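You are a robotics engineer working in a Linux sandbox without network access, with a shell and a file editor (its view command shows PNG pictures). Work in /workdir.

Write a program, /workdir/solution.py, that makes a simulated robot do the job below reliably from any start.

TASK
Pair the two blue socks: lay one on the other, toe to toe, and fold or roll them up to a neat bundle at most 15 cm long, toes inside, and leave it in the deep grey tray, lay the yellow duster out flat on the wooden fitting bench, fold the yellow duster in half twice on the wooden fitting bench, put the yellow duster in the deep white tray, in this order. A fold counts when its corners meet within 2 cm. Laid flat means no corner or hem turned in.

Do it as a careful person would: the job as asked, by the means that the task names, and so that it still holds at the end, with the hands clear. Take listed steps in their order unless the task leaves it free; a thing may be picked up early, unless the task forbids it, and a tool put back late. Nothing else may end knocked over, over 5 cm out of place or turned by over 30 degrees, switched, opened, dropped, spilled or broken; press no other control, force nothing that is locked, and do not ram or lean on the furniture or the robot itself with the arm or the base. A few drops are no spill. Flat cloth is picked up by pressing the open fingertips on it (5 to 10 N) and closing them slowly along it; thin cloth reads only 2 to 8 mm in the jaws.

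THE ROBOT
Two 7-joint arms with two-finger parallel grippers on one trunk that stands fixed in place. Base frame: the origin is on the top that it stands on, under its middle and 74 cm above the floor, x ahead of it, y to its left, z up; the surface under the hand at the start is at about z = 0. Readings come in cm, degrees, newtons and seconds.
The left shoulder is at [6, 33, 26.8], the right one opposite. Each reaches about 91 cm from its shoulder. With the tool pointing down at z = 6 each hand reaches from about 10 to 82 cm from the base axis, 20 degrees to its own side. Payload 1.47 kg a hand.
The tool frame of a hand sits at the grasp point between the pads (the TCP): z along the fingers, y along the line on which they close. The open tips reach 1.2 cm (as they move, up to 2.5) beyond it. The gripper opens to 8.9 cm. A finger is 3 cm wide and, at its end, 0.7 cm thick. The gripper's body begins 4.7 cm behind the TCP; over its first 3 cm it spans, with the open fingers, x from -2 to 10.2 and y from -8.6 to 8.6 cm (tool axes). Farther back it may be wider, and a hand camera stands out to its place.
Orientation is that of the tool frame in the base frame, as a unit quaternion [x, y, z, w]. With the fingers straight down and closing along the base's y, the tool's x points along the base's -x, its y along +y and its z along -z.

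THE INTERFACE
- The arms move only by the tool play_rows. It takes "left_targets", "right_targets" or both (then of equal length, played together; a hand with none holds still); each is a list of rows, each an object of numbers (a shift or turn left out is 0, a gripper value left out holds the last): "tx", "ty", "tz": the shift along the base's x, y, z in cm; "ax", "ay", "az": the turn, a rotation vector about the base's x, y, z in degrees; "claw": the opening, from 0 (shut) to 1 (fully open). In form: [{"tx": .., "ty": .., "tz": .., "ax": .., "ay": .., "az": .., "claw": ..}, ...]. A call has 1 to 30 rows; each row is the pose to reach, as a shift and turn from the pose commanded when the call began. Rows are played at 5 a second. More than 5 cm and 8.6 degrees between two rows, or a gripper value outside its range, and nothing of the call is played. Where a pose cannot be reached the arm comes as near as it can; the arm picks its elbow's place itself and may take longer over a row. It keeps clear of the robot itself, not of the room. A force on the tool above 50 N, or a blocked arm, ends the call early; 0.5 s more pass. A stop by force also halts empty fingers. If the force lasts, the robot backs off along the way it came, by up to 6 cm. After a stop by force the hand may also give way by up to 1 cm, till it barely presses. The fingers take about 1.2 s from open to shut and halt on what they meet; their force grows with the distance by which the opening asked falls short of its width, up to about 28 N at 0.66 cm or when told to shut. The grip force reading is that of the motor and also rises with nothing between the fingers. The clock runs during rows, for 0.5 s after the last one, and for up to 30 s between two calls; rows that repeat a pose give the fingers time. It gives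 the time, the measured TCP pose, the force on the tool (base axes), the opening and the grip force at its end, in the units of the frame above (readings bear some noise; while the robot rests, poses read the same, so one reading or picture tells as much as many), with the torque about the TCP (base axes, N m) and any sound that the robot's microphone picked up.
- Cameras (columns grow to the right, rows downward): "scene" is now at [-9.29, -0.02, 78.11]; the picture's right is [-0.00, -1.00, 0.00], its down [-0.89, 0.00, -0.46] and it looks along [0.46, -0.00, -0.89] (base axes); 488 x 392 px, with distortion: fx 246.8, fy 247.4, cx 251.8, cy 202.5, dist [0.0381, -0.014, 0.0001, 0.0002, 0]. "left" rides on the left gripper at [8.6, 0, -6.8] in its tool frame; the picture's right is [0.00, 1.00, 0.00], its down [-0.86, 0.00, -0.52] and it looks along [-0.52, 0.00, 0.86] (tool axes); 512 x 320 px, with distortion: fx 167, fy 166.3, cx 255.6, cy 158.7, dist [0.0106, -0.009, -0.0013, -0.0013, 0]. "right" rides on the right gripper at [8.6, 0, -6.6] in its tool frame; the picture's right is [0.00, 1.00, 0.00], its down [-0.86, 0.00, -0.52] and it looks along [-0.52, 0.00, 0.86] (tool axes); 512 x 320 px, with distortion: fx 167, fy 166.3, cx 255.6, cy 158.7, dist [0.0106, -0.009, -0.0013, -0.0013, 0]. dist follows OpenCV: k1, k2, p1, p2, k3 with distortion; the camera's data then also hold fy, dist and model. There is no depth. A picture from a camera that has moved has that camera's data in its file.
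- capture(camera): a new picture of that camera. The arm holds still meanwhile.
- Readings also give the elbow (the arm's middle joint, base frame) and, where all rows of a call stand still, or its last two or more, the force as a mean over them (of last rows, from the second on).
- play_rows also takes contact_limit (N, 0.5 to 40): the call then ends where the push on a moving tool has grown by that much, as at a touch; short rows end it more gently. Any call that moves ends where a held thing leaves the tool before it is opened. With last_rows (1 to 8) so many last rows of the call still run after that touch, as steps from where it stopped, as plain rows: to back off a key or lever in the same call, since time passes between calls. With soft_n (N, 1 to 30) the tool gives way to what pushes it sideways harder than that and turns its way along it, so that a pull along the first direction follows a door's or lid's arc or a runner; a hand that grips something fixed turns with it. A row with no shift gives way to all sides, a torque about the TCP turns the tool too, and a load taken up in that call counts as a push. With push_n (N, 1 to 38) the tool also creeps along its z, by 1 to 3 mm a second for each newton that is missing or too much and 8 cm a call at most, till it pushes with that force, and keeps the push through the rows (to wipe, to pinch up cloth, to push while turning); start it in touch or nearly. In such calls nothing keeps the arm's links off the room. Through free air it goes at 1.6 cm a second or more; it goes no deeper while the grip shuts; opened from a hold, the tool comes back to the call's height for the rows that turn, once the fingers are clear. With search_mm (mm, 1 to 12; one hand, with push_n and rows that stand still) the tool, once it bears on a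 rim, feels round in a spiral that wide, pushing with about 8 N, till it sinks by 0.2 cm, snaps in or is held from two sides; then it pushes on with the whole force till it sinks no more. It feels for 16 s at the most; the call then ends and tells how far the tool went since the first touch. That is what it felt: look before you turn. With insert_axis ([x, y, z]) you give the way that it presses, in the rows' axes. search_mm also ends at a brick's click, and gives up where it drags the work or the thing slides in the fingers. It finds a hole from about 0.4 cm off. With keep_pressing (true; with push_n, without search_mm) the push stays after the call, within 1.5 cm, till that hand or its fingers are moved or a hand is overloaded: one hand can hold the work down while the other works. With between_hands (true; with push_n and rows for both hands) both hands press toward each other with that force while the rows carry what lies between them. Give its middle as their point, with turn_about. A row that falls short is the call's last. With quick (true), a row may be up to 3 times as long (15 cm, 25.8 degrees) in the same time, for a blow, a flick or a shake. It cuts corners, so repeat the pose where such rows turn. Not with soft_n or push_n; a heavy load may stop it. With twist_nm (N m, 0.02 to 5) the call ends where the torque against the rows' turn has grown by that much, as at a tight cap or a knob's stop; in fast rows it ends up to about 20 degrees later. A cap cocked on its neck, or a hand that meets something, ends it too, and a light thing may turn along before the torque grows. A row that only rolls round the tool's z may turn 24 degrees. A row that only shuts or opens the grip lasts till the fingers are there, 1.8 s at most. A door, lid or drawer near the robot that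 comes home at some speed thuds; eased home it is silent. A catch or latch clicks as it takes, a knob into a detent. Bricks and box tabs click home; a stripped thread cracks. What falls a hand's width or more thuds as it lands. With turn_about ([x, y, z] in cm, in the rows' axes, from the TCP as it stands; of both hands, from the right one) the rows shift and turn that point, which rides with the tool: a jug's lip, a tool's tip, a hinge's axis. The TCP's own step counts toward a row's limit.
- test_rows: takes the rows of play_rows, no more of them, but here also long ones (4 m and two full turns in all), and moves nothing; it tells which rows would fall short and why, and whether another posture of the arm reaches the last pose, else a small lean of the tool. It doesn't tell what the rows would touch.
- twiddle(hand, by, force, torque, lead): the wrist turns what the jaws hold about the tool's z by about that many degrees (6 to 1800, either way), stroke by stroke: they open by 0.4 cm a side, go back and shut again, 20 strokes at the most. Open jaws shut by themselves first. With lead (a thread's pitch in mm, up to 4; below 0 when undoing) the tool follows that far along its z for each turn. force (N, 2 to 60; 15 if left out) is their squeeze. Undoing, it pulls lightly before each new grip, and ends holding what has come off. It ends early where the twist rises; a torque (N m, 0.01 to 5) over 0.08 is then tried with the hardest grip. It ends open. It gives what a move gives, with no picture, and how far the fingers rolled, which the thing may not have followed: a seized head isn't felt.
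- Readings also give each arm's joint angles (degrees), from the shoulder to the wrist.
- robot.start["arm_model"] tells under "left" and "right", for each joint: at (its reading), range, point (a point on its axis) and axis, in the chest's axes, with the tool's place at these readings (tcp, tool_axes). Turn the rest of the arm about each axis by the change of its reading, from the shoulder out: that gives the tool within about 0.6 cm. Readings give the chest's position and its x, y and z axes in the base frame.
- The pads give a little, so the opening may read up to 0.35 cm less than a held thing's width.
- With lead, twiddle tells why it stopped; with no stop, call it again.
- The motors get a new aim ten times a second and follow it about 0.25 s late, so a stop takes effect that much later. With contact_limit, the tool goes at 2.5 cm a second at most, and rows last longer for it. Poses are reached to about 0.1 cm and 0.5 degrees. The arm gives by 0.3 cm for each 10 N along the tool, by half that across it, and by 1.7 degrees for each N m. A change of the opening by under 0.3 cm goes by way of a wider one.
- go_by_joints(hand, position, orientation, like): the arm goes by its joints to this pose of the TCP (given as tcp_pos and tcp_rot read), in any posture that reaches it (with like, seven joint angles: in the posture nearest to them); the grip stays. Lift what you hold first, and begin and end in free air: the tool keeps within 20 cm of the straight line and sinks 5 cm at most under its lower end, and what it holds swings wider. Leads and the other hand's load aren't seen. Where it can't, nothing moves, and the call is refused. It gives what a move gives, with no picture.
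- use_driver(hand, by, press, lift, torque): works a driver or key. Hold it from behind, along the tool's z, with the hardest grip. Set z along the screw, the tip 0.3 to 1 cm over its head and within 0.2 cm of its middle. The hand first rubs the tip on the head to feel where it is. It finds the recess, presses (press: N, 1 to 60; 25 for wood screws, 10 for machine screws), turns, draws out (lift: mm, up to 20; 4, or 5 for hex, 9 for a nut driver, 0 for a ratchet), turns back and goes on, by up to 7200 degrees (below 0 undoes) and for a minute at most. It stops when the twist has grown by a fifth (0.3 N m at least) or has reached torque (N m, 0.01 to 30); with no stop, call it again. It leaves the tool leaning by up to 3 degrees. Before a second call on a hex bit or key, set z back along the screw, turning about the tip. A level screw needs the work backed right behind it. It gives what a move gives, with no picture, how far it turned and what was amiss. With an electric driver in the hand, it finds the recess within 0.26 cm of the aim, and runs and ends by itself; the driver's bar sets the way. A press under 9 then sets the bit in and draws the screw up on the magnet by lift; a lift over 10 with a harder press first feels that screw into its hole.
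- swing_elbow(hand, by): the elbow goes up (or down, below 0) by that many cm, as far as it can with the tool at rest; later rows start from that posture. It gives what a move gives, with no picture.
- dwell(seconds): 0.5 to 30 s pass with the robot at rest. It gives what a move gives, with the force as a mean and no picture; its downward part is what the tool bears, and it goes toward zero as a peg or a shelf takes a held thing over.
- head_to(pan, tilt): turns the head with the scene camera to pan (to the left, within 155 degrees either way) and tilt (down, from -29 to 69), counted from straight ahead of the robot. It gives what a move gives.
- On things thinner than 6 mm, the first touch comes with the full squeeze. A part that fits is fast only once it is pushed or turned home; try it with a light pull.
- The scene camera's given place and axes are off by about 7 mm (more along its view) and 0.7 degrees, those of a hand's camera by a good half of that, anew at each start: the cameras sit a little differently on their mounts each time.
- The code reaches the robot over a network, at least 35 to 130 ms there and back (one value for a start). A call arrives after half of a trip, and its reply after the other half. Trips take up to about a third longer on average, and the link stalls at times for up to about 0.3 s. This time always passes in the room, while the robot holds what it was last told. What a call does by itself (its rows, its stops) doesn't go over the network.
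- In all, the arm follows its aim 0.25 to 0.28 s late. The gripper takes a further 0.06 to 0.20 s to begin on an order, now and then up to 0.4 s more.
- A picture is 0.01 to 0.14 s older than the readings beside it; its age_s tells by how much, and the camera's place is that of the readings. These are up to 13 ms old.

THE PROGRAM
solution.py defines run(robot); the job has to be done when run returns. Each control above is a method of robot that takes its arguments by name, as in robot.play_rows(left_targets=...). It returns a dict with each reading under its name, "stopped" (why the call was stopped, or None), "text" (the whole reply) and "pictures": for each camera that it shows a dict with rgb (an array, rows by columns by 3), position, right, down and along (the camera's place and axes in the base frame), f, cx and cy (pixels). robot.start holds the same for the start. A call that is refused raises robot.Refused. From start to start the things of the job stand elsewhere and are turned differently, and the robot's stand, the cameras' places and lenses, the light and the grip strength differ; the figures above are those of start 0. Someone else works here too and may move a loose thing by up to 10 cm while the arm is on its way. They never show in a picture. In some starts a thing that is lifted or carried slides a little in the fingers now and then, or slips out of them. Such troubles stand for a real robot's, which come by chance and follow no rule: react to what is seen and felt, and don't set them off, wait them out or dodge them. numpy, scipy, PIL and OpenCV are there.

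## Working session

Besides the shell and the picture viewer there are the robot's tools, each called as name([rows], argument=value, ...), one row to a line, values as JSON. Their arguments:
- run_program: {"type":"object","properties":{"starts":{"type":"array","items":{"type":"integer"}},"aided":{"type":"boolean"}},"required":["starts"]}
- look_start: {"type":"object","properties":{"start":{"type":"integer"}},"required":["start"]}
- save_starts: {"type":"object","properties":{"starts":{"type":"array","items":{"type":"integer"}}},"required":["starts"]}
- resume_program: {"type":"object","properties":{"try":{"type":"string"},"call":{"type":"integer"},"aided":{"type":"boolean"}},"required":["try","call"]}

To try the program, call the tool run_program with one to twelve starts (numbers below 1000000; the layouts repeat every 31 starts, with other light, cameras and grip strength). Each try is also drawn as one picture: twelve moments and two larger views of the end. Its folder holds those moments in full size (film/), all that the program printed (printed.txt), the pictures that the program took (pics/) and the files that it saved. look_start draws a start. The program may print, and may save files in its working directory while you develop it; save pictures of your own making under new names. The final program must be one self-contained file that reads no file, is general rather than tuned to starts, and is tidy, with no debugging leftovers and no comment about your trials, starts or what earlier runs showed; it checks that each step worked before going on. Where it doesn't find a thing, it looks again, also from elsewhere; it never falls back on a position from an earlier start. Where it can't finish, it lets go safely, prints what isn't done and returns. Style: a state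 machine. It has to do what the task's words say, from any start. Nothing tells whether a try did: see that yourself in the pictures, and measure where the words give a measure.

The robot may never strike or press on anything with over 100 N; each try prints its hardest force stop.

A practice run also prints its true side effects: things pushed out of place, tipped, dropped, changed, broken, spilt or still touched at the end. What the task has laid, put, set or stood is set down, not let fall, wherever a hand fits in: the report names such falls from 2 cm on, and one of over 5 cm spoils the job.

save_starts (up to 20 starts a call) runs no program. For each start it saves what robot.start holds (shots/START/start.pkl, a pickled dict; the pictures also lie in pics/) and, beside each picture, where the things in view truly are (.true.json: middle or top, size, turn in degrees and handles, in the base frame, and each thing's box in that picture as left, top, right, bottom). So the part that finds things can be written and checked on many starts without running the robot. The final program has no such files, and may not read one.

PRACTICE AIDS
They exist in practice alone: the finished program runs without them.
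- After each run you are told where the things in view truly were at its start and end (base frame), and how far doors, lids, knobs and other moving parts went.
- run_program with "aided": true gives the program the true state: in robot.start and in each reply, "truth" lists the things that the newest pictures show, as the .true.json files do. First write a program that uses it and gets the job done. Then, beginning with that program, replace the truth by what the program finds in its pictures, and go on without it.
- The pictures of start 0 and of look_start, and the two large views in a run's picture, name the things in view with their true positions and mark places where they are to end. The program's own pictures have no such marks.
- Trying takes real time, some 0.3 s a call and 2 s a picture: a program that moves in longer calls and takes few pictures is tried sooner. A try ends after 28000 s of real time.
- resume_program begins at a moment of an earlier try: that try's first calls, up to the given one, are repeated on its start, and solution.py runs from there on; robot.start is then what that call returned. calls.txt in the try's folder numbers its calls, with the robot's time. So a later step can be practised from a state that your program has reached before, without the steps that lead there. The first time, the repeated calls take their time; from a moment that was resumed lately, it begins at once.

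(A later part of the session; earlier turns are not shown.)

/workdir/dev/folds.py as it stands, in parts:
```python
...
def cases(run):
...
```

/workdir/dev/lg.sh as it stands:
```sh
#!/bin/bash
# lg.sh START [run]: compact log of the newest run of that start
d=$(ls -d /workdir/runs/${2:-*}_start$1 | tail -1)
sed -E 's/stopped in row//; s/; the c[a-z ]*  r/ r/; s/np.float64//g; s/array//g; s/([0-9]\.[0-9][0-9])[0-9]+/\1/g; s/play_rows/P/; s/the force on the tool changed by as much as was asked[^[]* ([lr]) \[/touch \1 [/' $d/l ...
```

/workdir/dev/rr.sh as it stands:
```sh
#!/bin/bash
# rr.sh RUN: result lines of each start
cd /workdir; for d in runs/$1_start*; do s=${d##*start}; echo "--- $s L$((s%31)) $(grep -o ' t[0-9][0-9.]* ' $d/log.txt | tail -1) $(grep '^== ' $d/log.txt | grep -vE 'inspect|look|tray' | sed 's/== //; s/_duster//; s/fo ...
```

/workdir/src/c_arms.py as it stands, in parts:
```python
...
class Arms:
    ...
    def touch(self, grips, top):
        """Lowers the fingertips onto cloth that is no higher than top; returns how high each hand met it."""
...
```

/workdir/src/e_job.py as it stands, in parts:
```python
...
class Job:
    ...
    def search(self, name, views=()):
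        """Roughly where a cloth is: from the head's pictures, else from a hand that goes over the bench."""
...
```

run_program(starts=[496,498,500,503,505,507,509,499,506,511,515,522], aided=true)

```text
start 496: the program ran to its end; ended at 526 s after 237 calls; force stops 0; side effects: none; picture: runs/037_start496/film.png
truly, at the start (base frame, cm): blue sock middle [40.0, 58.6, 0.3], its own corners (two of the hem, then the upper outer ends) [[21.9, 63.0, 0.6], [39.4, 50.2, 0.2], [59.4, 60.1, 0.3], [55.7, 66.7, 0.6]], the middle of its top edge [37.2, 59.8, 0.2], 100% lying open; blue sock middle [40.0, 46.9, 0.3], its own corners (two of the hem, then the upper outer ends) [[21.9, 51.3, 0.6], [39.4, 38.5, 0.2], [59.4, 48.4, 0.3], [55.7, 55.0, 0.6]], the middle of its top edge [37.2, 48.1, 0.2], 100% lying open; yellow duster middle [56.2, 32.4, 1.9], its own corners [[65.4, 38.7, 1.5], [64.7, 28.0, 0.3], [45.4, 26.5, 0.5], [60.3, 42.5, 1.5]], 30% lying open; wooden fitting bench top [34.5, -0.5, 0.0], turned -90.0 degrees; deep white tray top [25.5, 9.8, 0.4], turned -34.0 degrees; deep white tray middle [25.5, 9.8, 2.3], turned -34.0 degrees; deep grey tray middle [7.2, 54.9, 2.3], turned -92.0 degrees
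truly, at the end (base frame, cm): deep grey tray top [7.2, 54.9, 0.4], turned -92.0 degrees; blue sock middle [40.0, 58.6, 0.3], its own corners (two of the hem, then the upper outer ends) [[21.9, 63.0, 0.6], [39.4, 50.2, 0.2], [59.4, 60.1, 0.3], [55.7, 66.7, 0.6]], the middle of its top edge [37.2, 59.8, 0.2], 100% lying open; blue sock middle [40.0, 46.9, 0.3], its own corners (two of the hem, then the upper outer ends) [[21.9, 51.3, 0.6], [39.4, 38.5, 0.2], [59.4, 48.4, 0.3], [55.7, 55.0, 0.6]], the middle of its top edge [37.2, 48.1, 0.2], 100% lying open; yellow duster middle [52.8, -20.5, 0.7], its own corners [[51.4, -40.6, 0.3], [51.5, -19.0, 0.3], [51.1, -0.3, 0.5], [54.3, -16.7, 0.3]], 64% lying open; wooden fitting bench top [34.5, -0.5, 0.0], turned -90.0 degrees; deep white tray top [26.4, 10.0, 0.4], turned -38.0 degrees; deep grey tray middle [7.2, 54.9, 2.3], turned -92.0 degrees
Not done: laying the duster out flat; folding the duster in half; folding it in half again; putting it in the white tray.

start 498: the program ran to its end; ended at 519 s after 234 calls; force stops 0; side effects: none; picture: runs/037_start498/film.png
truly, at the start (base frame, cm): blue sock middle [34.9, 83.7, 0.3], its own corners (two of the hem, then the upper outer ends) [[16.9, 88.0, 0.6], [34.3, 75.2, 0.2], [54.4, 85.1, 0.3], [50.6, 91.7, 0.6]], the middle of its top edge [32.2, 84.8, 0.2], 100% lying open; blue sock middle [35.0, 72.0, 0.3], its own corners (two of the hem, then the upper outer ends) [[16.9, 76.3, 0.6], [34.3, 63.5, 0.2], [54.4, 73.4, 0.3], [50.6, 80.0, 0.6]], the middle of its top edge [32.2, 73.1, 0.2], 100% lying open; yellow duster middle [51.2, 57.5, 1.9], its own corners [[60.4, 63.7, 1.5], [59.6, 53.0, 0.3], [40.4, 51.5, 0.5],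 [55.3, 67.5, 1.5]], 30% lying open; wooden fitting bench top [29.5, 24.5, 0.0], turned -90.0 degrees; deep white tray middle [6.8, 52.7, 2.3], turned 172.0 degrees
truly, at the end (base frame, cm): yellow duster middle [30.9, 26.7, 0.5], its own corners [[30.2, 47.3, 0.5], [48.9, 28.8, 0.3], [29.4, 7.1, 1.0], [27.3, 21.0, 0.2]], 78% lying open; wooden fitting bench top [29.5, 24.5, 0.0], turned -90.0 degrees; deep white tray top [6.8, 52.7, 0.4], turned 172.0 degrees; deep white tray middle [6.8, 52.7, 2.3], turned 172.0 degrees; deep grey tray middle [1.9, 79.2, 2.3], turned -87.0 degrees
Not done: laying the duster out flat; folding the duster in half; folding it in half again; putting it in the white tray.

start 500: the program ran to its end; ended at 534 s after 248 calls; force stops 0; side effects: none; picture: runs/037_start500/film.png
truly, at the start (base frame, cm): blue sock middle [40.0, 58.7, 0.3], its own corners (two of the hem, then the upper outer ends) [[21.9, 63.0, 0.6], [39.3, 50.2, 0.2], [59.4, 60.1, 0.3], [55.6, 66.7, 0.6]], the middle of its top edge [37.2, 59.8, 0.2], 100% lying open; blue sock middle [40.0, 47.0, 0.3], its own corners (two of the hem, then the upper outer ends) [[21.9, 51.3, 0.6], [39.3, 38.5, 0.2], [59.4, 48.4, 0.3], [55.6, 55.0, 0.6]], the middle of its top edge [37.2, 48.1, 0.2], 100% lying open; yellow duster middle [56.2, 32.5, 1.9], its own corners [[65.4, 38.7, 1.5], [64.6, 28.0, 0.3], [45.4, 26.5, 0.5], [60.3, 42.5, 1.5]], 30% lying open; wooden fitting bench top [34.5, -0.5, 0.0], turned -90.0 degrees; deep white tray top [21.3, 16.4, 0.4], turned 8.0 degrees; deep white tray middle [21.3, 16.4, 2.3], turned 8.0 degrees
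truly, at the end (base frame, cm): deep grey tray top [7.8, 52.7, 0.4], turned -171.0 degrees; blue sock middle [40.0, 58.7, 0.3], its own corners (two of the hem, then the upper outer ends) [[21.9, 63.0, 0.6], [39.3, 50.2, 0.2], [59.4, 60.1, 0.3], [55.6, 66.7, 0.6]], the middle of its top edge [37.2, 59.8, 0.2], 100% lying open; blue sock middle [40.0, 47.0, 0.3], its own corners (two of the hem, then the upper outer ends) [[21.9, 51.3, 0.6], [39.3, 38.5, 0.2], [59.4, 48.4, 0.3], [55.6, 55.0, 0.6]], the middle of its top edge [37.2, 48.1, 0.2], 100% lying open; yellow duster middle [39.8, -20.6, 0.3], its own corners [[37.7, -40.7, 0.3], [59.4, -24.0, 0.9], [41.5, -0.5, 0.3], [19.9, -17.4, 0.3]], 100% lying open; wooden fitting bench top [34.5, -0.5, 0.0], turned -90.0 degrees; deep white tray top [21.3, 16.4, 0.4], turned 8.0 degrees
Not done: folding the duster in half; folding it in half again; putting it in the white tray.

start 503: the program ran to its end; ended at 487 s after 236 calls; force stops 0; side effects: none; picture: runs/037_start503/film.png
truly, at the start (base frame, cm): blue sock middle [40.0, 58.7, 0.3], its own corners (two of the hem, then the upper outer ends) [[21.9, 63.0, 0.6], [39.3, 50.2, 0.2], [59.4, 60.1, 0.3], [55.6, 66.7, 0.6]], the middle of its top edge [37.2, 59.8, 0.2], 100% lying open; blue sock middle [40.0, 47.0, 0.3], its own corners (two of the hem, then the upper outer ends) [[21.9, 51.3, 0.6], [39.3, 38.5, 0.2], [59.4, 48.4, 0.3], [55.6, 55.0, 0.6]], the middle of its top edge [37.2, 48.1, 0.2], 100% lying open; yellow duster middle [56.2, 32.5, 1.9], its own corners [[65.4, 38.7, 1.5], [64.6, 28.0, 0.3], [45.4, 26.5, 0.5], [60.3, 42.5, 1.5]], 30% lying open; wooden fitting bench top [34.5, -0.5, 0.0], turned -90.0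 degrees; deep white tray top [16.4, 13.0, 0.4], turned 88.0 degrees; deep white tray middle [16.4, 13.0, 2.3], turned 88.0 degrees; deep grey tray middle [11.6, 51.8, 2.3], turned -89.0 degrees
truly, at the end (base frame, cm): blue sock middle [40.0, 58.7, 0.3], its own corners (two of the hem, then the upper outer ends) [[21.9, 63.0, 0.6], [39.3, 50.2, 0.2], [59.4, 60.1, 0.3], [55.6, 66.7, 0.6]], the middle of its top edge [37.2, 59.8, 0.2], 100% lying open; blue sock middle [40.0, 47.0, 0.3], its own corners (two of the hem, then the upper outer ends) [[21.9, 51.3, 0.6], [39.3, 38.5, 0.2], [59.4, 48.4, 0.3], [55.6, 55.0, 0.6]], the middle of its top edge [37.2, 48.1, 0.2], 100% lying open; yellow duster middle [17.3, 13.2, 1.8], its own corners [[24.3, 6.9, 1.2], [24.0, 5.7, 1.1], [22.5, 5.3, 1.8], [23.0, 7.0, 0.7]], 26% lying open; wooden fitting bench top [34.5, -0.5, 0.0], turned -90.0 degrees; deep white tray top [16.5, 13.0, 0.4], turned 88.0 degrees; deep grey tray middle [11.6, 51.8, 2.3], turned -89.0 degrees; deep white tray middle [16.5, 13.0, 2.3], turned 88.0 degrees
The job is done.

start 505: the program ran to its end; ended at 434 s after 225 calls; force stops 0; side effects: none; picture: runs/037_start505/film.png
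truly, at the start (base frame, cm): blue sock middle [40.0, 58.7, 0.3], its own corners (two of the hem, then the upper outer ends) [[21.9, 63.0, 0.6], [39.3, 50.2, 0.2], [59.4, 60.1, 0.3], [55.6, 66.7, 0.6]], the middle of its top edge [37.2, 59.8, 0.2], 100% lying open; blue sock middle [40.0, 47.0, 0.3], its own corners (two of the hem, then the upper outer ends) [[21.9, 51.3, 0.6], [39.3, 38.5, 0.2], [59.4, 48.4, 0.3], [55.6, 55.0, 0.6]], the middle of its top edge [37.2, 48.1, 0.2], 100% lying open; yellow duster middle [56.2, 32.5, 1.9], its own corners [[65.4, 38.7, 1.5], [64.6, 28.0, 0.3], [45.4, 26.5, 0.5], [60.3, 42.5, 1.5]], 30% lying open; wooden fitting bench top [34.5, -0.5, 0.0], turned -90.0 degrees; deep white tray top [24.0, 18.1, 0.4], turned -77.0 degrees; deep white tray middle [24.0, 18.1, 2.3], turned -77.0 degrees; deep grey tray middle [8.5, 52.5, 2.3], turned -78.0 degrees
truly, at the end (base frame, cm): blue sock middle [40.0, 58.7, 0.3], its own corners (two of the hem, then the upper outer ends) [[21.9, 63.0, 0.6], [39.3, 50.2, 0.2], [59.4, 60.1, 0.3], [55.6, 66.7, 0.6]], the middle of its top edge [37.2, 59.8, 0.2], 100% lying open; blue sock middle [40.0, 47.0, 0.3], its own corners (two of the hem, then the upper outer ends) [[21.9, 51.3, 0.6], [39.3, 38.5, 0.2], [59.4, 48.4, 0.3], [55.6, 55.0, 0.6]], the middle of its top edge [37.2, 48.1, 0.2], 100% lying open; yellow duster middle [22.6, 17.9, 1.6], its own corners [[26.5, 26.2, 1.1], [28.0, 26.4, 0.9], [29.3, 25.0, 1.5], [27.3, 24.5, 0.7]], 29% lying open; wooden fitting bench top [34.5, -0.5, 0.0], turned -90.0 degrees; deep white tray top [24.0, 18.1, 0.4], turned -77.0 degrees; deep white tray middle [24.0, 18.1, 2.3], turned -77.0 degrees; deep grey tray middle [8.5, 52.5, 2.3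], turned -78.0 degrees
The job is done.

start 507: the program ran to its end; ended at 212 s after 113 calls; force stops 0; side effects: none; picture: runs/037_start507/film.png
truly, at the start (base frame, cm): blue sock middle [40.0, 58.6, 0.3], its own corners (two of the hem, then the upper outer ends) [[21.9, 63.0, 0.6], [39.4, 50.2, 0.2], [59.4, 60.1, 0.3], [55.7, 66.7, 0.6]], the middle of its top edge [37.2, 59.8, 0.2], 100% lying open; blue sock middle [40.0, 46.9, 0.3], its own corners (two of the hem, then the upper outer ends) [[21.9, 51.3, 0.6], [39.4, 38.5, 0.2], [59.4, 48.4, 0.3], [55.7, 55.0, 0.6]], the middle of its top edge [37.2, 48.1, 0.2], 100% lying open; yellow duster middle [56.2, 32.4, 1.9], its own corners [[65.4, 38.7, 1.5], [64.7, 28.0, 0.3], [45.4, 26.5, 0.5], [60.3, 42.5, 1.5]], 30% lying open; wooden fitting bench top [34.5, -0.5, 0.0], turned -90.0 degrees; deep white tray top [22.3, 17.4, 0.4], turned -98.0 degrees; deep white tray middle [22.3, 17.4, 2.3], turned -98.0 degrees
truly, at the end (base frame, cm): deep grey tray top [8.3, 51.4, 0.4], turned -90.0 degrees; blue sock middle [40.0, 58.6, 0.3], its own corners (two of the hem, then the upper outer ends) [[21.9, 63.0, 0.6], [39.4, 50.2, 0.2], [59.4, 60.1, 0.3], [55.7, 66.7, 0.6]], the middle of its top edge [37.2, 59.8, 0.2], 100% lying open; blue sock middle [40.0, 46.9, 0.3], its own corners (two of the hem, then the upper outer ends) [[21.9, 51.3, 0.6], [39.4, 38.5, 0.2], [59.4, 48.4, 0.3], [55.7, 55.0, 0.6]], the middle of its top edge [37.2, 48.1, 0.2], 100% lying open; yellow duster middle [21.8, 16.8, 1.8], its own corners [[30.5, 22.1, 1.3], [29.0, 22.7, 1.2], [29.5, 21.0, 0.7], [30.5, 19.8, 1.7]], 27% lying open; wooden fitting bench top [34.5, -0.5, 0.0], turned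 -90.0 degrees; deep white tray top [22.3, 17.4, 0.4], turned -98.0 degrees; deep white tray middle [22.3, 17.4, 2.3], turned -98.0 degrees; deep grey tray middle [8.3, 51.4, 2.3], turned -90.0 degrees
Giving up at inspect_duster. Last setback: the right hand fell short.
Not done: putting it in the white tray.

start 509: the program ran to its end; ended at 397 s after 196 calls; force stops 0; side effects: none; picture: runs/037_start509/film.png
truly, at the start (base frame, cm): deep grey tray top [5.0, 79.0, 0.4], turned -86.0 degrees; blue sock middle [35.0, 83.6, 0.3], its own corners (two of the hem, then the upper outer ends) [[16.9, 88.0, 0.6], [34.4, 75.2, 0.2], [54.4, 85.1, 0.3], [50.7, 91.7, 0.6]], the middle of its top edge [32.2, 84.8, 0.2], 100% lying open; blue sock middle [35.0, 71.9, 0.3], its own corners (two of the hem, then the upper outer ends) [[16.9, 76.3, 0.6], [34.4, 63.5, 0.2], [54.4, 73.4, 0.3], [50.7, 80.0, 0.6]], the middle of its top edge [32.2, 73.1, 0.2], 100% lying open; yellow duster middle [51.2, 57.4, 1.9], its own corners [[60.4, 63.7, 1.5], [59.7, 53.0, 0.3], [40.4, 51.5, 0.5], [55.3, 67.5, 1.5]], 30% lying open; wooden fitting bench top [29.5, 24.5, 0.0], turned -90.0 degrees
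truly, at the end (base frame, cm): deep grey tray top [5.0, 79.0, 0.4], turned -86.0 degrees; yellow duster middle [6.5, 50.1, 1.7], its own corners [[1.6, 56.9, 3.9], [1.5, 58.1, 3.2], [1.7, 58.3, 2.5], [1.5, 56.1, 0.6]], 26% lying open; wooden fitting bench top [29.5, 24.5, 0.0], turned -90.0 degrees; deep white tray top [6.0, 50.8, 0.4], turned -98.0 degrees; deep white tray middle [6.0, 50.8, 2.3], turned -98.0 degrees; deep grey tray middle [5.0, 79.0, 2.3], turned -86.0 degrees
The job is done.

start 499: the program ran to its end; ended at 525 s after 272 calls; force stops 0; side effects: none; picture: runs/037_start499/film.png
truly, at the start (base frame, cm): deep grey tray top [37.1, 52.4, 0.4], turned -143.0 degrees; blue sock middle [62.7, 34.4, 0.3], its own corners (two of the hem, then the upper outer ends) [[53.0, 50.3, 0.6], [56.3, 28.9, 0.2], [77.5, 21.7, 0.3], [79.4, 29.0, 0.6]], the middle of its top edge [61.5, 37.2, 0.2], 100% lying open; blue sock middle [54.4, 26.1, 0.3], its own corners (two of the hem, then the upper outer ends) [[44.7, 42.0, 0.6], [48.0, 20.6, 0.2], [69.2, 13.4, 0.3], [71.2, 20.7, 0.6]], the middle of its top edge [53.2, 28.9, 0.2], 100% lying open; yellow duster middle [55.6, 4.4, 1.9], its own corners [[66.6, 2.3, 1.5], [58.5, -4.7, 0.3], [43.8, 7.8, 0.5], [65.6, 8.6, 1.5]], 30% lying open; wooden fitting bench top [17.0, -3.5, 0.0], turned -135.0 degrees; deep white tray top [16.0, 11.4, 0.4], turned 52.0 degrees; deep grey tray middle [37.1, 52.4, 2.3], turned -143.0 degrees; deep white tray middle [16.0, 11.4, 2.3], turned 52.0 degrees
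truly, at the end (base frame, cm): deep grey tray top [37.1, 52.4, 0.4], turned -143.0 degrees; blue sock middle [67.4, 28.7, 1.1], its own corners (two of the hem, then the upper outer ends) [[60.0, 18.6, 0.5], [69.6, 33.8, 0.1], [75.4, 31.8, 0.2], [73.3, 26.3, 0.6]], the middle of its top edge [67.8, 30.7, 0.3], 58% lying open; blue sock middle [56.1, 25.9, 0.3], its own corners (two of the hem, then the upper outer ends) [[46.1, 37.9, 0.4], [50.8, 18.4, 0.1], [72.4, 21.2, 0.3], [69.8, 28.5, 0.2]], the middle of its top edge [55.1, 25.8, 1.1], 96% lying open; yellow duster middle [55.2, 18.8, 0.7], its own corners [[69.5, 29.0, 2.4], [66.2, 2.1, 0.3], [37.3, 9.3, 0.3], [45.1, 36.0, 1.0]], 98% lying open; wooden fitting bench top [17.0, -3.5, 0.0], turned -135.0 degrees; deep white tray top [16.0, 11.4, 0.4], turned 52.0 degrees; deep white tray middle [16.0, 11.4, 2.3], turned 52.0 degrees
Not done: folding the duster in half; folding it in half again; putting it in the white tray.

start 506: the program ran to its end; ended at 519 s after 295 calls; force stops 0; side effects: none; picture: runs/037_start506/film.png
truly, at the start (base frame, cm): deep grey tray top [46.0, 62.3, 0.4], turned 143.0 degrees; blue sock middle [69.7, 41.5, 0.3], its own corners (two of the hem, then the upper outer ends) [[60.0, 57.3, 0.6], [63.3, 35.9, 0.2], [84.6, 28.7, 0.3], [86.5, 36.0, 0.6]], the middle of its top edge [68.6, 44.2, 0.2], 100% lying open; blue sock middle [61.5, 33.2, 0.3], its own corners (two of the hem, then the upper outer ends) [[51.8, 49.0, 0.6], [55.1, 27.7, 0.2], [76.3, 20.5, 0.3], [78.2, 27.8, 0.6]], the middle of its top edge [60.3, 35.9, 0.2], 100% lying open; yellow duster middle [62.7, 11.5, 1.9], its own corners [[73.6, 9.4, 1.5], [65.5, 2.4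, 0.3], [50.8, 14.9, 0.5], [72.7, 15.6, 1.5]], 30% lying open; wooden fitting bench top [24.0, 3.5, 0.0], turned -135.0 degrees; deep white tray top [27.6, 41.4, 0.4], turned -131.0 degrees; deep grey tray middle [46.0, 62.3, 2.3], turned 143.0 degrees; deep white tray middle [27.6, 41.4, 2.3], turned -131.0 degrees
truly, at the end (base frame, cm): deep grey tray top [46.0, 62.3, 0.4], turned 143.0 degrees; blue sock middle [69.7, 41.5, 0.3], its own corners (two of the hem, then the upper outer ends) [[60.0, 57.3, 0.6], [63.3, 35.9, 0.2], [84.6, 28.7, 0.3], [86.5, 36.0, 0.6]], the middle of its top edge [68.6, 44.2, 0.2], 100% lying open; blue sock middle [60.8, 34.2, 0.3], its own corners (two of the hem, then the upper outer ends) [[51.3, 49.6, 0.5], [54.8, 28.6, 0.1], [75.7, 22.1, 0.2], [77.6, 29.4, 0.6]], the middle of its top edge [59.3, 37.0, 0.1], 100% lying open; yellow duster middle [34.4, 9.5, 0.7], its own corners [[19.4, 3.6, 0.7], [20.1, 3.8, 1.9], [40.3, 24.7, 1.7], [39.4, 24.5, 0.6]], 51% lying open; wooden fitting bench top [24.0, 3.5, 0.0], turned -135.0 degrees; deep white tray top [27.6, 41.4, 0.4], turned -131.0 degrees; deep white tray middle [27.6, 41.4, 2.3], turned -131.0 degrees
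Not done: folding it in half again; putting it in the white tray.

start 511: the program ran to its end; ended at 470 s after 250 calls; force stops 0; side effects: none; picture: runs/037_start511/film.png
truly, at the start (base frame, cm): blue sock middle [40.0, 58.7, 0.3], its own corners (two of the hem, then the upper outer ends) [[21.9, 63.0, 0.6], [39.3, 50.2, 0.2], [59.4, 60.1, 0.3], [55.6, 66.7, 0.6]], the middle of its top edge [37.2, 59.8, 0.2], 100% lying open; blue sock middle [40.0, 47.0, 0.3], its own corners (two of the hem, then the upper outer ends) [[21.9, 51.3, 0.6], [39.3, 38.5, 0.2], [59.4, 48.4, 0.3], [55.6, 55.0, 0.6]], the middle of its top edge [37.2, 48.1, 0.2], 100% lying open; yellow duster middle [56.2, 32.5, 1.9], its own corners [[65.4, 38.7, 1.5], [64.6, 28.0, 0.3], [45.4, 26.5, 0.5], [60.3, 42.5, 1.5]], 30% lying open; wooden fitting bench top [34.5, -0.5, 0.0], turned -90.0 degrees; deep white tray top [28.8, 19.9, 0.4], turned -138.0 degrees; deep white tray middle [28.8, 19.9, 2.3], turned -138.0 degrees; deep grey tray middle [8.9, 53.7, 2.3], turned -94.0 degrees
truly, at the end (base frame, cm): blue sock middle [40.0, 58.7, 0.3], its own corners (two of the hem, then the upper outer ends) [[21.9, 63.0, 0.6], [39.3, 50.2, 0.2], [59.4, 60.1, 0.3], [55.6, 66.7, 0.6]], the middle of its top edge [37.2, 59.8, 0.2], 100% lying open; blue sock middle [40.0, 47.0, 0.3], its own corners (two of the hem, then the upper outer ends) [[21.9, 51.3, 0.6], [39.3, 38.5, 0.2], [59.4, 48.4, 0.3], [55.6, 55.0, 0.6]], the middle of its top edge [37.2, 48.1, 0.2], 100% lying open; yellow duster middle [29.3, 19.6, 1.9], its own corners [[30.2, 27.8, 0.8], [27.8, 29.2, 1.1], [29.3, 29.8, 1.4], [32.7, 26.7, 3.1]], 26% lying open; wooden fitting bench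 top [34.5, -0.5, 0.0], turned -90.0 degrees; deep white tray top [28.8, 19.9, 0.4], turned -138.0 degrees; deep white tray middle [28.8, 19.9, 2.3], turned -138.0 degrees; deep grey tray middle [8.9, 53.7, 2.3], turned -94.0 degrees
The job is done.

start 515: the program ran to its end; ended at 419 s after 203 calls; force stops 0; side effects: none; picture: runs/037_start515/film.png
truly, at the start (base frame, cm): blue sock middle [40.0, 58.7, 0.3], its own corners (two of the hem, then the upper outer ends) [[21.9, 63.0, 0.6], [39.3, 50.2, 0.2], [59.4, 60.1, 0.3], [55.6, 66.7, 0.6]], the middle of its top edge [37.2, 59.8, 0.2], 100% lying open; blue sock middle [40.0, 47.0, 0.3], its own corners (two of the hem, then the upper outer ends) [[21.9, 51.3, 0.6], [39.3, 38.5, 0.2], [59.4, 48.4, 0.3], [55.6, 55.0, 0.6]], the middle of its top edge [37.2, 48.1, 0.2], 100% lying open; yellow duster middle [56.2, 32.5, 1.9], its own corners [[65.4, 38.7, 1.5], [64.6, 28.0, 0.3], [45.4, 26.5, 0.5], [60.3, 42.5, 1.5]], 30% lying open; wooden fitting bench top [34.5, -0.5, 0.0], turned -90.0 degrees; deep white tray top [30.3, 21.4, 0.4], turned -123.0 degrees; deep white tray middle [30.3, 21.4, 2.3], turned -123.0 degrees
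truly, at the end (base frame, cm): blue sock middle [40.0, 58.7, 0.3], its own corners (two of the hem, then the upper outer ends) [[21.9, 63.0, 0.6], [39.3, 50.2, 0.2], [59.4, 60.1, 0.3], [55.6, 66.7, 0.6]], the middle of its top edge [37.2, 59.8, 0.2], 100% lying open; blue sock middle [40.0, 47.0, 0.3], its own corners (two of the hem, then the upper outer ends) [[21.9, 51.3, 0.6], [39.3, 38.5, 0.2], [59.4, 48.4, 0.3], [55.6, 55.0, 0.6]], the middle of its top edge [37.2, 48.1, 0.2], 100% lying open; yellow duster middle [31.0, 21.0, 1.8], its own corners [[31.2, 30.5, 2.7], [29.6, 28.5, 0.7], [29.2, 30.7, 0.7], [30.0, 30.8, 0.9]], 27% lying open; wooden fitting bench top [34.5, -0.5, 0.0], turned -90.0 degrees; deep white tray top [30.3, 21.4, 0.4], turned -123.0 degrees; deep white tray middle [30.3, 21.4, 2.3], turned -123.0 degrees; deep grey tray middle [6.7, 53.6, 2.3], turned -86.0 degrees
The job is done.

start 522: the program ran to its end; ended at 437 s after 227 calls; force stops 0; side effects: none; picture: runs/037_start522/film.png
truly, at the start (base frame, cm): blue sock middle [40.0, 58.6, 0.3], its own corners (two of the hem, then the upper outer ends) [[21.9, 63.0, 0.6], [39.4, 50.2, 0.2], [59.4, 60.1, 0.3], [55.7, 66.7, 0.6]], the middle of its top edge [37.2, 59.8, 0.2], 100% lying open; blue sock middle [40.0, 46.9, 0.3], its own corners (two of the hem, then the upper outer ends) [[21.9, 51.3, 0.6], [39.4, 38.5, 0.2], [59.4, 48.4, 0.3], [55.7, 55.0, 0.6]], the middle of its top edge [37.2, 48.1, 0.2], 100% lying open; yellow duster middle [56.2, 32.4, 1.9], its own corners [[65.4, 38.7, 1.5], [64.7, 28.0, 0.3], [45.4, 26.5, 0.5], [60.3, 42.5, 1.5]], 30% lying open; wooden fitting bench top [34.5, -0.5, 0.0], turned -90.0 degrees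; deep white tray top [24.3, 13.0, 0.4], turned 130.0 degrees; deep white tray middle [24.3, 13.0, 2.3], turned 130.0 degrees; deep grey tray middle [9.2, 50.0, 2.3], turned 179.0 degrees
truly, at the end (base frame, cm): blue sock middle [40.0, 58.6, 0.3], its own corners (two of the hem, then the upper outer ends) [[21.9, 63.0, 0.6], [39.4, 50.2, 0.2], [59.4, 60.1, 0.3], [55.7, 66.7, 0.6]], the middle of its top edge [37.2, 59.8, 0.2], 100% lying open; blue sock middle [40.0, 46.9, 0.3], its own corners (two of the hem, then the upper outer ends) [[21.9, 51.3, 0.6], [39.4, 38.5, 0.2], [59.4, 48.4, 0.3], [55.7, 55.0, 0.6]], the middle of its top edge [37.2, 48.1, 0.2], 100% lying open; yellow duster middle [24.2, 13.7, 1.7], its own corners [[23.6, 22.5, 2.3], [25.7, 23.2, 2.5], [26.8, 23.4, 1.0], [24.9, 22.9, 0.7]], 28% lying open; wooden fitting bench top [34.5, -0.5, 0.0], turned -90.0 degrees; deep white tray top [24.3, 13.0, 0.4], turned 130.0 degrees; deep white tray middle [24.3, 13.0, 2.3], turned 130.0 degrees; deep grey tray middle [9.2, 50.0, 2.3], turned 179.0 degrees
The job is done.
```

```bash
cd /workdir; dev/rr.sh 037 | sed 's/check[23] //g' | uniq | cut -c1-200; python dev/folds.py 037 | cut -c1-150
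```

```text
--- 496 L0  t525.4  drag spread half quarter peel drag drag peel drag drag drag drag spread peel drag 
R f2 R0 S m3.3 u 1.0,-0.6,-2.3 v -0.0,0.3,0.6 z 0.3,1.0,1.9,2.5 top 3.6 size 15.8,15.6 area 229
--- 498 L2  t519.0  drag drag spread peel drag drag peel drag drag peel drag drag peel spread 
--- 499 L3  t524.9  drag spread half quarter stow peel drag spread drag peel spread spread 
SETBACK no clear view of the duster
R f2 R3 S m2.5 u 0.6,-0.8,-1.8 v -0.1,-0.2,0.4 z 0.3,1.3,2.0,2.8 top 3.3 size 14.4,15.8 area 139
R stow j4.0 b5.5 m4.3 u 1.3,-0.8,-1.8 v 0.3,3.5,3.3 z 0.7,1.3,1.8,2.2 top 4.5 size 14.6,15.4 area 206
SETBACK stopped in row 14 (right hand): the arm was blocked; the commanded pose is now the measured one
--- 500 L4  t533.9  drag drag spread half quarter peel spread spread spread spread peel drag drag spread 
R f2 R3 L m2.1 u 1.3,0.3,-0.8 v -0.3,-0.1,-0.4 z 0.3,0.9,1.4,2.4 top 3.8 size 16.4,14.2 area 222
SETBACK the left hand holds nothing
--- 503 L7  t486.8  drag spread half quarter stow peel drag spread spread half quarter stow 
R f2 R0 S m1.5 u 1.2,0.3,0.1 v -0.5,0.7,0.2 z 0.3,0.5,1.7,2.4 top 3.4 size 15.0,15.6 area 226
R stow j5.0 b5.5 m2.2 u 1.6,2.0,1.5 v 0.9,0.8,0.3 z 0.7,1.6,2.7,3.5 top 4.2 size 14.8,15.1 area 216
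R f2 R0 S m2.4 u 1.3,0.5,-0.9 v -0.4,0.2,0.7 z 0.3,0.9,1.3,1.8 top 3.2 size 15.4,15.9 area 231
R stow j5.0 b5.5 m2.4 u 1.3,1.0,-0.5 v 0.1,1.3,1.7 z 0.7,1.2,1.1,1.8 top 4.1 size 14.3,16.6 area 217
--- 505 L9  t433.8  drag spread half quarter peel spread spread spread half quarter stow 
R f2 R3 S m3.7 u 0.8,-1.1,-2.6 v -0.3,0.9,1.0 z 0.3,0.7,1.5,1.9 top 3.7 size 15.4,15.9 area 229
R f2 R3 S m2.5 u 1.2,0.4,-1.2 v 0.0,0.7,0.9 z 0.3,0.9,1.4,1.9 top 3.2 size 15.3,15.7 area 230
R stow j4.0 b5.5 m3.0 u 1.8,1.7,0.0 v -0.4,1.1,2.1 z 0.7,1.1,0.9,1.5 top 3.6 size 14.6,16.9 area 233
--- 506 L10  t519.0  drag spread spread drag peel drag drag peel spread spread half 
SETBACK stopped in row 8 (left hand): the held thing left the tool; the commanded pose is now the measured one
SETBACK an arm would touch something
SETBACK the left hand fell short
--- 507 L11  t211.8  drag spread half quarter stow 
R f2 R3 S m3.5 u 0.7,-0.1,-2.0 v -0.2,1.3,2.0 z 0.3,1.0,1.2,1.6 top 3.6 size 15.0,16.9 area 237
SETBACK the right hand fell short
--- 509 L13  t397.3  drag drag spread peel spread spread half quarter stow 
R f2 R0 L m1.8 u 1.2,1.5,0.3 v -0.4,-0.9,-1.3 z 0.3,1.0,1.3,2.1 top 3.6 size 16.3,14.8 area 224
R stow j4.0 b5.5 m2.2 u 2.2,2.0,0.8 v 0.1,0.3,0.0 z 0.6,2.5,3.2,3.9 top 4.5 size 16.1,14.6 area 216
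--- 511 L15  t470.1  drag spread half quarter stow peel peel drag spread spread half quarter stow 
R f2 R0 S m1.8 u 1.0,0.6,-0.5 v 0.3,1.2,1.2 z 0.3,0.9,1.1,1.8 top 3.3 size 14.9,16.1 area 228
R stow j6.0 b5.5 m4.9 u 1.2,1.4,-0.3 v 2.7,3.9,4.9 z 0.7,0.9,0.7,0.7 top 3.8 size 14.8,17.6 area 229
SETBACK the right hand holds nothing
R f2 R0 L m5.1 u 1.6,0.0,-3.5 v -0.4,0.4,0.3 z 0.6,1.1,1.8,2.6 top 4.1 size 16.7,14.5 area 225
R stow j6.0 b5.5 m5.5 u 2.7,2.1,-2.5 v -0.8,0.7,1.1 z 0.8,1.1,1.4,3.1 top 5.1 size 16.4,14.8 area 212
--- 515 L19  t418.6  drag spread half quarter peel spread spread half quarter stow 
R f2 R3 S m1.8 u 0.9,0.4,-0.9 v -0.2,0.1,-0.1 z 0.3,1.0,1.5,2.1 top 3.5 size 15.1,15.2 area 221
R f2 R3 S m2.2 u 1.0,0.7,-1.2 v 0.2,0.5,0.6 z 0.3,0.9,1.4,2.3 top 3.2 size 15.2,15.6 area 225
R stow j6.0 b5.5 m2.6 u 1.7,1.1,0.0 v 1.4,2.0,2.6 z 0.7,0.7,0.9,2.7 top 4.0 size 14.7,15.2 area 213
--- 522 L26  t437.1  drag spread half quarter stow peel spread spread half quarter stow 
R f2 R3 S m2.4 u 0.6,-1.0,-1.4 v -0.4,1.3,0.9 z 0.3,1.3,0.8,1.7 top 3.8 size 14.6,16.1 area 225
R stow j6.0 b5.5 m3.5 u 1.8,0.5,-0.5 v -1.5,0.9,1.1 z 0.7,1.4,0.8,1.4 top 4.0 size 14.7,16.4 area 223
R f2 R3 L m2.3 u 0.5,0.1,-1.8 v -0.1,-0.5,-0.3 z 0.3,1.2,2.2,2.4 top 3.9 size 16.3,14.3 area 223
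R stow j6.0 b5.5 m3.3 u 1.8,0.8,-1.2 v -0.8,-0.3,0.5 z 0.7,1.0,2.5,2.3 top 4.6 size 16.3,14.3 area 216
037 496 S R0 L1mv -0.0  0.8 | -0.1  0.0 F1  1.0 -0.1 -1.5 -0.3 | F2 u  1.0 -0.7 -2.3 v  0.0  0.3  0.5 z4 2.5 m 3.3
037 499 S R3 L1mv -0.1  0.4 |  5.1  0.1 F1  0.6 -0.2 -0.8 -0.6 | F2 u  0.6 -0.8 -1.8 v -0.1 -0.2  0.4 z4 2.8 m 2.4
037 500 L R3 L1mv  0.1  0.7 |  5.5  0.2 F1  1.2 -0.4 -1.7  0.5 | F2 u  1.3  0.3 -0.8 v -0.3 -0.1 -0.4 z4 2.4 m 2.1
037 503 S R0 L1mv -0.1  0.5 | -0.1 -0.2 F1  1.2 -0.4 -1.6  1.2 | F2 u  1.2  0.3  0.1 v -0.5  0.7  0.2 z4 2.4 m 1.5
037 503 S R0 L1mv  0.1  1.5 |  0.0  0.0 F1  1.3 -0.4 -1.6  0.1 | F2 u  1.3  0.5 -1.0 v -0.3  0.3  0.7 z4 1.8 m 2.4
037 505 S R3 L1mv  0.1  0.9 | -0.2 -0.2 F1  0.7 -0.3 -1.1 -0.0 | F2 u  0.8 -1.1 -2.7 v -0.2  0.8  0.8 z4 1.9 m 3.7
037 505 S R3 L1mv  0.1  0.5 | -0.2 -0.1 F1  1.3  0.0 -1.4  0.4 | F2 u  1.2  0.4 -1.2 v  0.1  0.7  0.8 z4 1.9 m 2.5
037 507 S R3 L1mv -0.0  1.0 |  5.8 -0.1 F1  0.7 -0.3 -0.8 -0.0 | F2 u  0.8 -0.3 -2.1 v -0.2  1.3  1.8 z4 1.6 m 3.5
037 509 L R0 L1mv -0.0  0.3 |  0.0  0.0 F1  1.1 -0.7 -1.3  0.6 | F2 u  1.2  1.6  0.3 v -0.4 -0.9 -1.3 z4 2.1 m 1.8
037 511 S R0 L1mv  0.2  0.8 | -0.1  0.0 F1  0.9  0.3 -1.0  0.3 | F2 u  1.0  0.5 -0.6 v  0.4  1.3  1.2 z4 1.8 m 1.8
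037 511 L R0 L1mv -0.0  0.6 | -0.0  0.2 F1  1.6 -0.2 -1.3  0.9 | F2 u  1.6 -0.0 -3.5 v -0.3  0.4  0.1 z4 2.6 m 5.1
037 515 S R3 L1mv -0.1  0.4 |  1.8 -0.8 F1  0.9 -0.3 -0.8  0.3 | F2 u  0.9  0.4 -0.9 v -0.2  0.1 -0.1 z4 2.1 m 1.8
037 515 S R3 L1mv  0.1  0.5 | -0.1 -0.1 F1  1.0  0.2 -1.1  0.5 | F2 u  1.0  0.6 -1.2 v  0.2  0.5  0.6 z4 2.3 m 2.2
037 522 S R3 L1mv -0.0  0.4 |  6.0 -0.1 F1  0.5 -1.0 -1.3  0.9 | F2 u  0.7 -1.0 -1.5 v -0.4  1.2  0.8 z4 1.7 m 2.4
037 522 L R3 L1mv  0.1  0.7 |  4.2  1.0 F1  0.5  0.0 -1.2  0.4 | F2 u  0.5  0.1 -1.7 v  0.0 -0.5 -0.6 z4 2.4 m 2.3
```

```bash
cd /workdir; cat > dev/folds5.py <<'E'
exec(open('/workdir/dev/folds.py').read().split("if __name__")[0])
f=lambda a:' '.join('%4.1f'%x for x in np.ravel(a))
for run in sys.argv[1:]:
    for d,kind,o,A,c0,c1,c2,var,B,i in cases(run):
        L=B[i][2].split('\n'); k=[j for j,l in enumerate(L) if l.startswith('HELD')][0]; T=B[i][1]
        pos=lambda l:np.array(ast.literal_eval(re.search(r' [lr] (\[[^\]]*\])',l).group(1)))
        F=lambda l:np.array(ast.literal_eval(re.search(r' F(\[[^\]]*\])',l).group(1)))
        held=pos(L[k-1]); down=pos(L[k-2]); touch=pos(L[k-3]); rel=pos([l for l in L[k:] if 'play_rows' in l][0]); S=[np.array(ast.literal_eval(re.search(r'\[[^\]]*\]',l).group(0))) for l in L if l.startswith('SIGHT')]
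        w=float(L[k].split()[1]); Th,Tp,To=T[-3][o],T[-2][o],T[-1][o]; c1=c1[o]; c2=c2[o]; R=lambda c,p:(c[...,:2]-p[:2])@A
        print(d[-3:],kind,re.search(r"'REL': (\d)",var).group(1),'w%.2f'%w,'z%.2f'%touch[2],'F%3.0f %3.0f'%(F(L[k-2])[2],F(L[k-1])[2]),'s',f(R(c1[[2,3]],held)[:,0]),'held',f(R(Th[[2,3]],held)[:,0]),'z',f(Th[[2,3],2]),'| t',f(R(c1[0],rel)[0]),'pre',f(R(Tp[[2,3]],rel)[:,0]),'z',f(Tp[[2,3],2]),'open',f(R(To[[2,3]],rel)[:,0]),'end',f(R(c2[[2,3]],c2[0])[:,0]+R(To[0],rel)[0]))
E
python dev/folds5.py 037 033
```

```text
496 S 0 w0.83 z2.31 F  7  10 s -4.2 -5.7 held -3.8 -4.6 z  2.1  0.5 | t  6.2 pre -2.3 -3.3 z  4.4  2.9 open  4.9  3.6 end  5.4  3.8
499 S 3 w1.06 z2.40 F  8   7 s -4.7 -5.5 held -3.9 -4.5 z  3.2  1.8 | t  6.6 pre -3.0 -3.7 z  6.1  5.0 open  4.0  3.2 end  7.1  6.1
500 L 3 w0.97 z2.33 F  5   6 s -3.6 -5.3 held -3.4 -4.3 z  1.2  0.3 | t  6.0 pre -2.2 -3.8 z  4.4  3.6 open  5.5  4.3 end  6.3  5.1
503 S 0 w0.88 z2.33 F  6   6 s -3.6 -5.2 held -3.2 -3.7 z  3.2  0.3 | t  6.3 pre -2.0 -3.9 z  6.1  3.0 open  4.7 -0.5 end  6.5  6.3
503 S 0 w0.79 z2.35 F  5   8 s -4.0 -5.7 held -3.8 -4.9 z  1.3  0.5 | t  6.0 pre -1.6 -3.5 z  5.2  5.7 open  3.6  2.4 end  6.5  5.0
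505 S 3 w1.59 z2.33 F  7  10 s -3.9 -5.0 held -3.1 -4.3 z  3.9  1.0 | t  6.8 pre -0.9 -3.3 z  5.8  4.8 open  4.3  2.0 end  5.4  3.8
505 S 3 w0.88 z2.35 F  7   8 s -3.8 -5.1 held -3.7 -4.1 z  1.3  1.4 | t  6.3 pre -1.5 -3.2 z  5.0  5.0 open  3.9  3.0 end  6.6  4.9
507 S 3 w0.95 z2.32 F  8  11 s -4.5 -5.3 held -4.3 -4.7 z  0.8  0.5 | t  6.5 pre -3.5 -5.5 z  4.2  3.5 open  3.9 -4.1 end  6.0  4.2
509 L 0 w1.17 z2.31 F  5  12 s -3.9 -5.2 held -2.2 -2.7 z  1.9  0.4 | t  6.1 pre -1.3 -2.5 z  4.1  2.7 open  5.4  4.3 end  7.7  6.4
511 S 0 w1.72 z2.24 F  7  10 s -4.3 -5.3 held -4.4 -4.8 z  1.7  0.3 | t  6.4 pre -2.9 -4.2 z  4.9  3.7 open  3.8 -2.5 end  6.8  5.6
511 L 0 w1.13 z2.32 F  5   9 s -4.2 -5.4 held -3.3 -4.0 z  3.4  0.3 | t  5.5 pre -0.2 -3.4 z  6.8  4.1 open  4.8  1.9 end  5.5  2.0
515 S 3 w0.84 z2.33 F  6   9 s -4.5 -5.3 held -3.9 -3.4 z  3.4  0.3 | t  6.4 pre -1.4 -3.6 z  5.6  2.9 open  4.2  1.3 end  6.8  5.5
515 S 3 w0.99 z2.33 F  7   8 s -4.2 -5.3 held -4.0 -4.4 z  2.6  0.3 | t  6.3 pre -3.3 -4.7 z  6.0  2.8 open  3.8  0.5 end  6.8  5.0
522 S 3 w0.91 z2.32 F  7  12 s -3.6 -4.9 held -3.7 -4.5 z  3.0  0.4 | t  6.9 pre -2.2 -4.3 z  6.0  5.2 open  4.8  0.0 end  5.7  5.3
522 L 3 w0.93 z2.30 F  7  11 s -4.2 -5.4 held -3.8 -3.9 z  1.7  1.9 | t  6.4 pre -1.5 -2.0 z  3.8  3.0 open  5.2  4.1 end  6.2  4.4
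434 S 1 w0.87 z2.52 F  6  12 s -4.6 -5.7 held -4.3 -4.6 z  0.7  0.3 | t  5.2 pre -2.8 -3.4 z  3.5  2.7 open  5.5  3.6 end  5.5  3.5
435 L 2 w1.03 z2.58 F  6  10 s -3.8 -5.5 held -3.3 -4.1 z  3.3  0.3 | t  5.4 pre -0.9 -4.0 z  4.7  2.6 open  5.2  5.0 end  5.2  5.0
436 S 1 w1.04 z2.61 F  5  11 s -3.4 -4.9 held -3.4 -4.1 z  1.0  0.4 | t  5.9 pre -2.6 -3.2 z  4.1  3.0 open  4.8  3.3 end  4.8  3.3
437 S 1 w0.91 z2.58 F  8   8 s -4.0 -5.5 held -4.2 -4.5 z  2.7  0.3 | t  5.1 pre -2.4 -4.9 z  6.0  3.6 open  5.3  3.8 end  5.3  3.8
438 S 1 w1.13 z2.55 F  6   6 s -3.7 -5.4 held -3.4 -4.6 z  3.5  0.3 | t  6.0 pre  0.9 -3.7 z  4.6  3.2 open  6.5  5.9 end  6.5  5.9
441 L 1 w1.23 z2.54 F  8  11 s -4.2 -4.9 held -3.4 -3.8 z  0.7  0.3 | t  6.3 pre -2.6 -3.8 z  3.4  3.0 open  0.2 -2.5 end  7.5  6.1
442 L 2 w1.04 z2.56 F  8  10 s -3.9 -4.8 held -3.0 -3.2 z  1.4  0.3 | t  5.8 pre -2.2 -3.1 z  4.4  2.7 open  7.3  6.2 end  7.3  6.1
446 L 1 w1.06 z2.58 F  6   8 s -4.3 -5.6 held -3.6 -3.7 z  0.8  0.3 | t  5.3 pre -3.0 -3.8 z  4.0  2.9 open  5.8  4.3 end  5.8  4.3
464 S 2 w1.21 z2.59 F  7   7 s -3.8 -5.0 held -3.3 -4.4 z  3.7  0.3 | t  5.9 pre -2.0 -4.5 z  5.6  3.3 open  5.9  4.6 end  5.9  4.6
```

```bash
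cd /workdir; ls runs/030_start376 ; for x in "376 030" "496 037"; do W=150 dev/lg.sh $x | awk '/== fold_in_quarter/{f=1} f{print} /SEEN/{if(f)exit}' | grep -v "like\|T blue" | sed -E 's/ E\[.*//' | cut -c1-140; done; ls -d src_v*; ls -la --time-style=full-iso -d src_v* runs/030_start376 runs/031_start404 runs/033_start434 | cut -c30-
```

```text
calls.txt
film
film.png
log.txt
pics
printed.txt
solution.py
views
== fold_in_quarter
[59] P 1 r5 t137.7   r [40.67,-15.52,28.2] F[0.2,0.3,-0.1] w6.98 g0.1
[60] go_by_joints  r5 t141.6   r [35.76,-24.79,12.81] F[-0.4,0.6,0.9] w6.98 g0.1
[61] capture  r2 t  right
     T yell [[24.4, -1.0, 1.8], [28.2, -28.0, 1.9], [27.9, -28.7, 0.5], [24.1, -1.6, 0.3]] top 1.9 open 0.52
[62] P 4 r2 t143.2   r [35.96,-24.46,3.59] F[0.0,0.1,0.3] w6.98 g0.0
[63] P 6 r6 t144.9  5 (right hand): touch r [36.03,-24.42,2.57] F[0.2,0.5,1.9] w6.98 g0.9
[64] P 3 r6 t146.1   r [36.04,-24.46,2.17] F[-0.1,0.9,8.0] w7.07 g3.1
[65] P 20 r28 t150.7   r [35.76,-22.13,2.76] F[-0.7,-4.3,10.6] w1.73 g25.9
HELD 1.73
[66] P 14 r18 t154.1   r [33.0,-6.25,4.82] F[0.7,0.8,1.5] w1.54 g20.9
[67] P 7 r10 t156.1   r [32.88,-5.14,4.68] F[0.2,-0.1,-0.1] w4.02 g0.1
[68] P 5 r7 t157.7   r [32.88,-5.1,13.67] F[0.0,0.3,0.3] w4.02 g0.1
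CPU 0.2
== inspect_duster2
[69] P 1 r3 t159.5   r [32.93,-5.08,12.49] F[-0.8,-0.4,-0.5] w8.84 g0.0
[70] go_by_joints  r4 t160.9   r [25.37,-7.03,27.61] F[0.3,-0.1,0.4] w8.84 g0.0
[71] capture  r1 t  right
     T yell [[24.2, -1.0, 0.8], [24.3, 0.4, 1.1], [23.9, -1.5, 2.4], [24.1, -1.5, 0.3]] top 3.4 open 0.27
AX ([32.1, -5.8], 9.6, 97.9, -170.7, 28.5, 29.8)
SEEN [(229, [15.5, 15.4], 20.4)]
== fold_in_quarter
[59] P 1 r2 t124.2   r [24.64,-55.19,12.56] F[0.4,0.0,-0.4] w7.75 g0.1
[60] go_by_joints  r2 t125.7   l [57.23,19.37,13.37] F[-0.6,-0.1,-1.0] w8.86 g0.1
[61] go_by_joints  r4 t128.8   l [20.63,58.12,12.22] F[0.3,-0.4,0.3] w8.86 g0.0
[62] go_by_joints  r3 t131.3   r [51.43,-35.14,12.56] F[-0.7,0.3,0.1] w7.75 g0.1
[63] capture  r1 t  right
     T yell [[46.9, -4.9, 0.3], [58.1, -30.3, 0.3], [58.4, -31.3, 1.6], [47.2, -6.4, 0.9]] top 1.8 open 0.53
SIGHT [58.76, -31.25] [-0.5, 0.3]
[64] go_by_joints  r3 t133.9   r [39.49,-8.44,12.62] F[-0.8,0.3,0.3] w7.75 g0.1
[65] capture  r1 t  right
     T yell [[46.9, -4.9, 0.3], [58.1, -30.3, 0.3], [58.4, -31.3, 1.6], [47.2, -6.4, 0.9]] top 1.8 open 0.53
SIGHT [46.95, -4.84] [-0.4, 0.1]
[66] go_by_joints  r1 t135.0   r [40.72,-10.75,12.59] F[-0.3,-0.3,0.0] w7.75 g0.1
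[67] capture  r1 t  right
     T yell [[46.9, -4.9, 0.3], [58.1, -30.3, 0.3], [58.4, -31.3, 1.6], [47.2, -6.4, 0.9]] top 1.8 open 0.53
[68] P 4 r2 t136.8   r [40.39,-10.66,3.44] F[0.3,-0.1,-0.1] w7.75 g0.0
[69] P 6 r6 t138.5  6 (right hand): touch r [40.43,-10.61,2.31] F[0.4,-1.0,2.1] w7.8 g0.1
[70] P 3 r5 t139.8   r [40.4,-10.52,1.96] F[0.3,-1.3,7.3] w7.9 g2.7
[71] P 22 r25 t145.1   r [41.64,-13.17,2.83] F[0.7,-0.6,9.6] w0.83 g27.5
HELD 0.83
[72] capture  r3 t  right
     T yell [[44.4, -7.1, 0.5], [58.1, -30.2, 0.3], [58.4, -31.2, 1.6], [45.3, -7.6, 2.1]] top 3.5 open 0.46
[73] P 14 r21 t148.9   r [48.55,-27.47,4.76] F[0.2,-0.9,0.7] w0.8 g26.6
[74] capture  r2 t  right
     T yell [[53.7, -21.9, 2.9], [58.1, -30.2, 0.3], [58.5, -31.2, 1.3], [54.2, -22.7, 4.4]] top 5.5 open 0.28
[75] P 8 r12 t151.3   r [49.2,-28.94,4.69] F[0.0,1.0,0.4] w4.02 g0.1
[76] capture  r2 t  right
     T yell [[57.5, -27.8, 3.1], [58.1, -30.2, 0.3], [58.5, -31.1, 1.0], [57.7, -29.1, 3.5]] top 5.7 open 0.28
[77] P 5 r7 t153.1   r [49.13,-28.96,13.62] F[-0.4,-0.2,0.5] w4.02 g0.1
CPU 0.4
== inspect_duster2
[78] P 1 r2 t154.5   r [49.18,-28.94,12.5] F[-0.2,-0.5,-0.1] w8.87 g0.0
[79] go_by_joints  r2 t155.9   r [43.48,-31.01,27.58] F[0.0,0.0,-1.1] w8.87 g0.0
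[80] capture  r1 t  right
     T yell [[57.7, -27.9, 2.5], [58.1, -30.2, 0.3], [58.5, -31.1, 1.0], [58.1, -29.5, 1.9]] top 3.6 open 0.28
AX ([49.1, -26.8], 114.1, -65.9, 24.1, 27.3, 14.8)
SEEN [(229, [15.8, 15.6], 20.9)]
src_v1
src_v2
src_v3
src_v4
src_v5
src_v6
src_v7
src_v8
src_v9
 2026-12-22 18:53:00.747166739 +0000 runs/030_start376
 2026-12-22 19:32:48.211267438 +0000 runs/031_start404
 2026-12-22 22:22:41.271280881 +0000 runs/033_start434
 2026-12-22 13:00:50.728478807 +0000 src_v1
 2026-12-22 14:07:38.694901126 +0000 src_v2
 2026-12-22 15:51:52.487950224 +0000 src_v3
 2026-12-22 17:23:35.643160285 +0000 src_v4
 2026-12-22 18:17:14.041337751 +0000 src_v5
 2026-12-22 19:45:36.278530404 +0000 src_v6
 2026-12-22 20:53:59.649138976 +0000 src_v7
 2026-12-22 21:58:47.727587384 +0000 src_v8
 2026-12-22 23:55:23.273974815 +0000 src_v9
```

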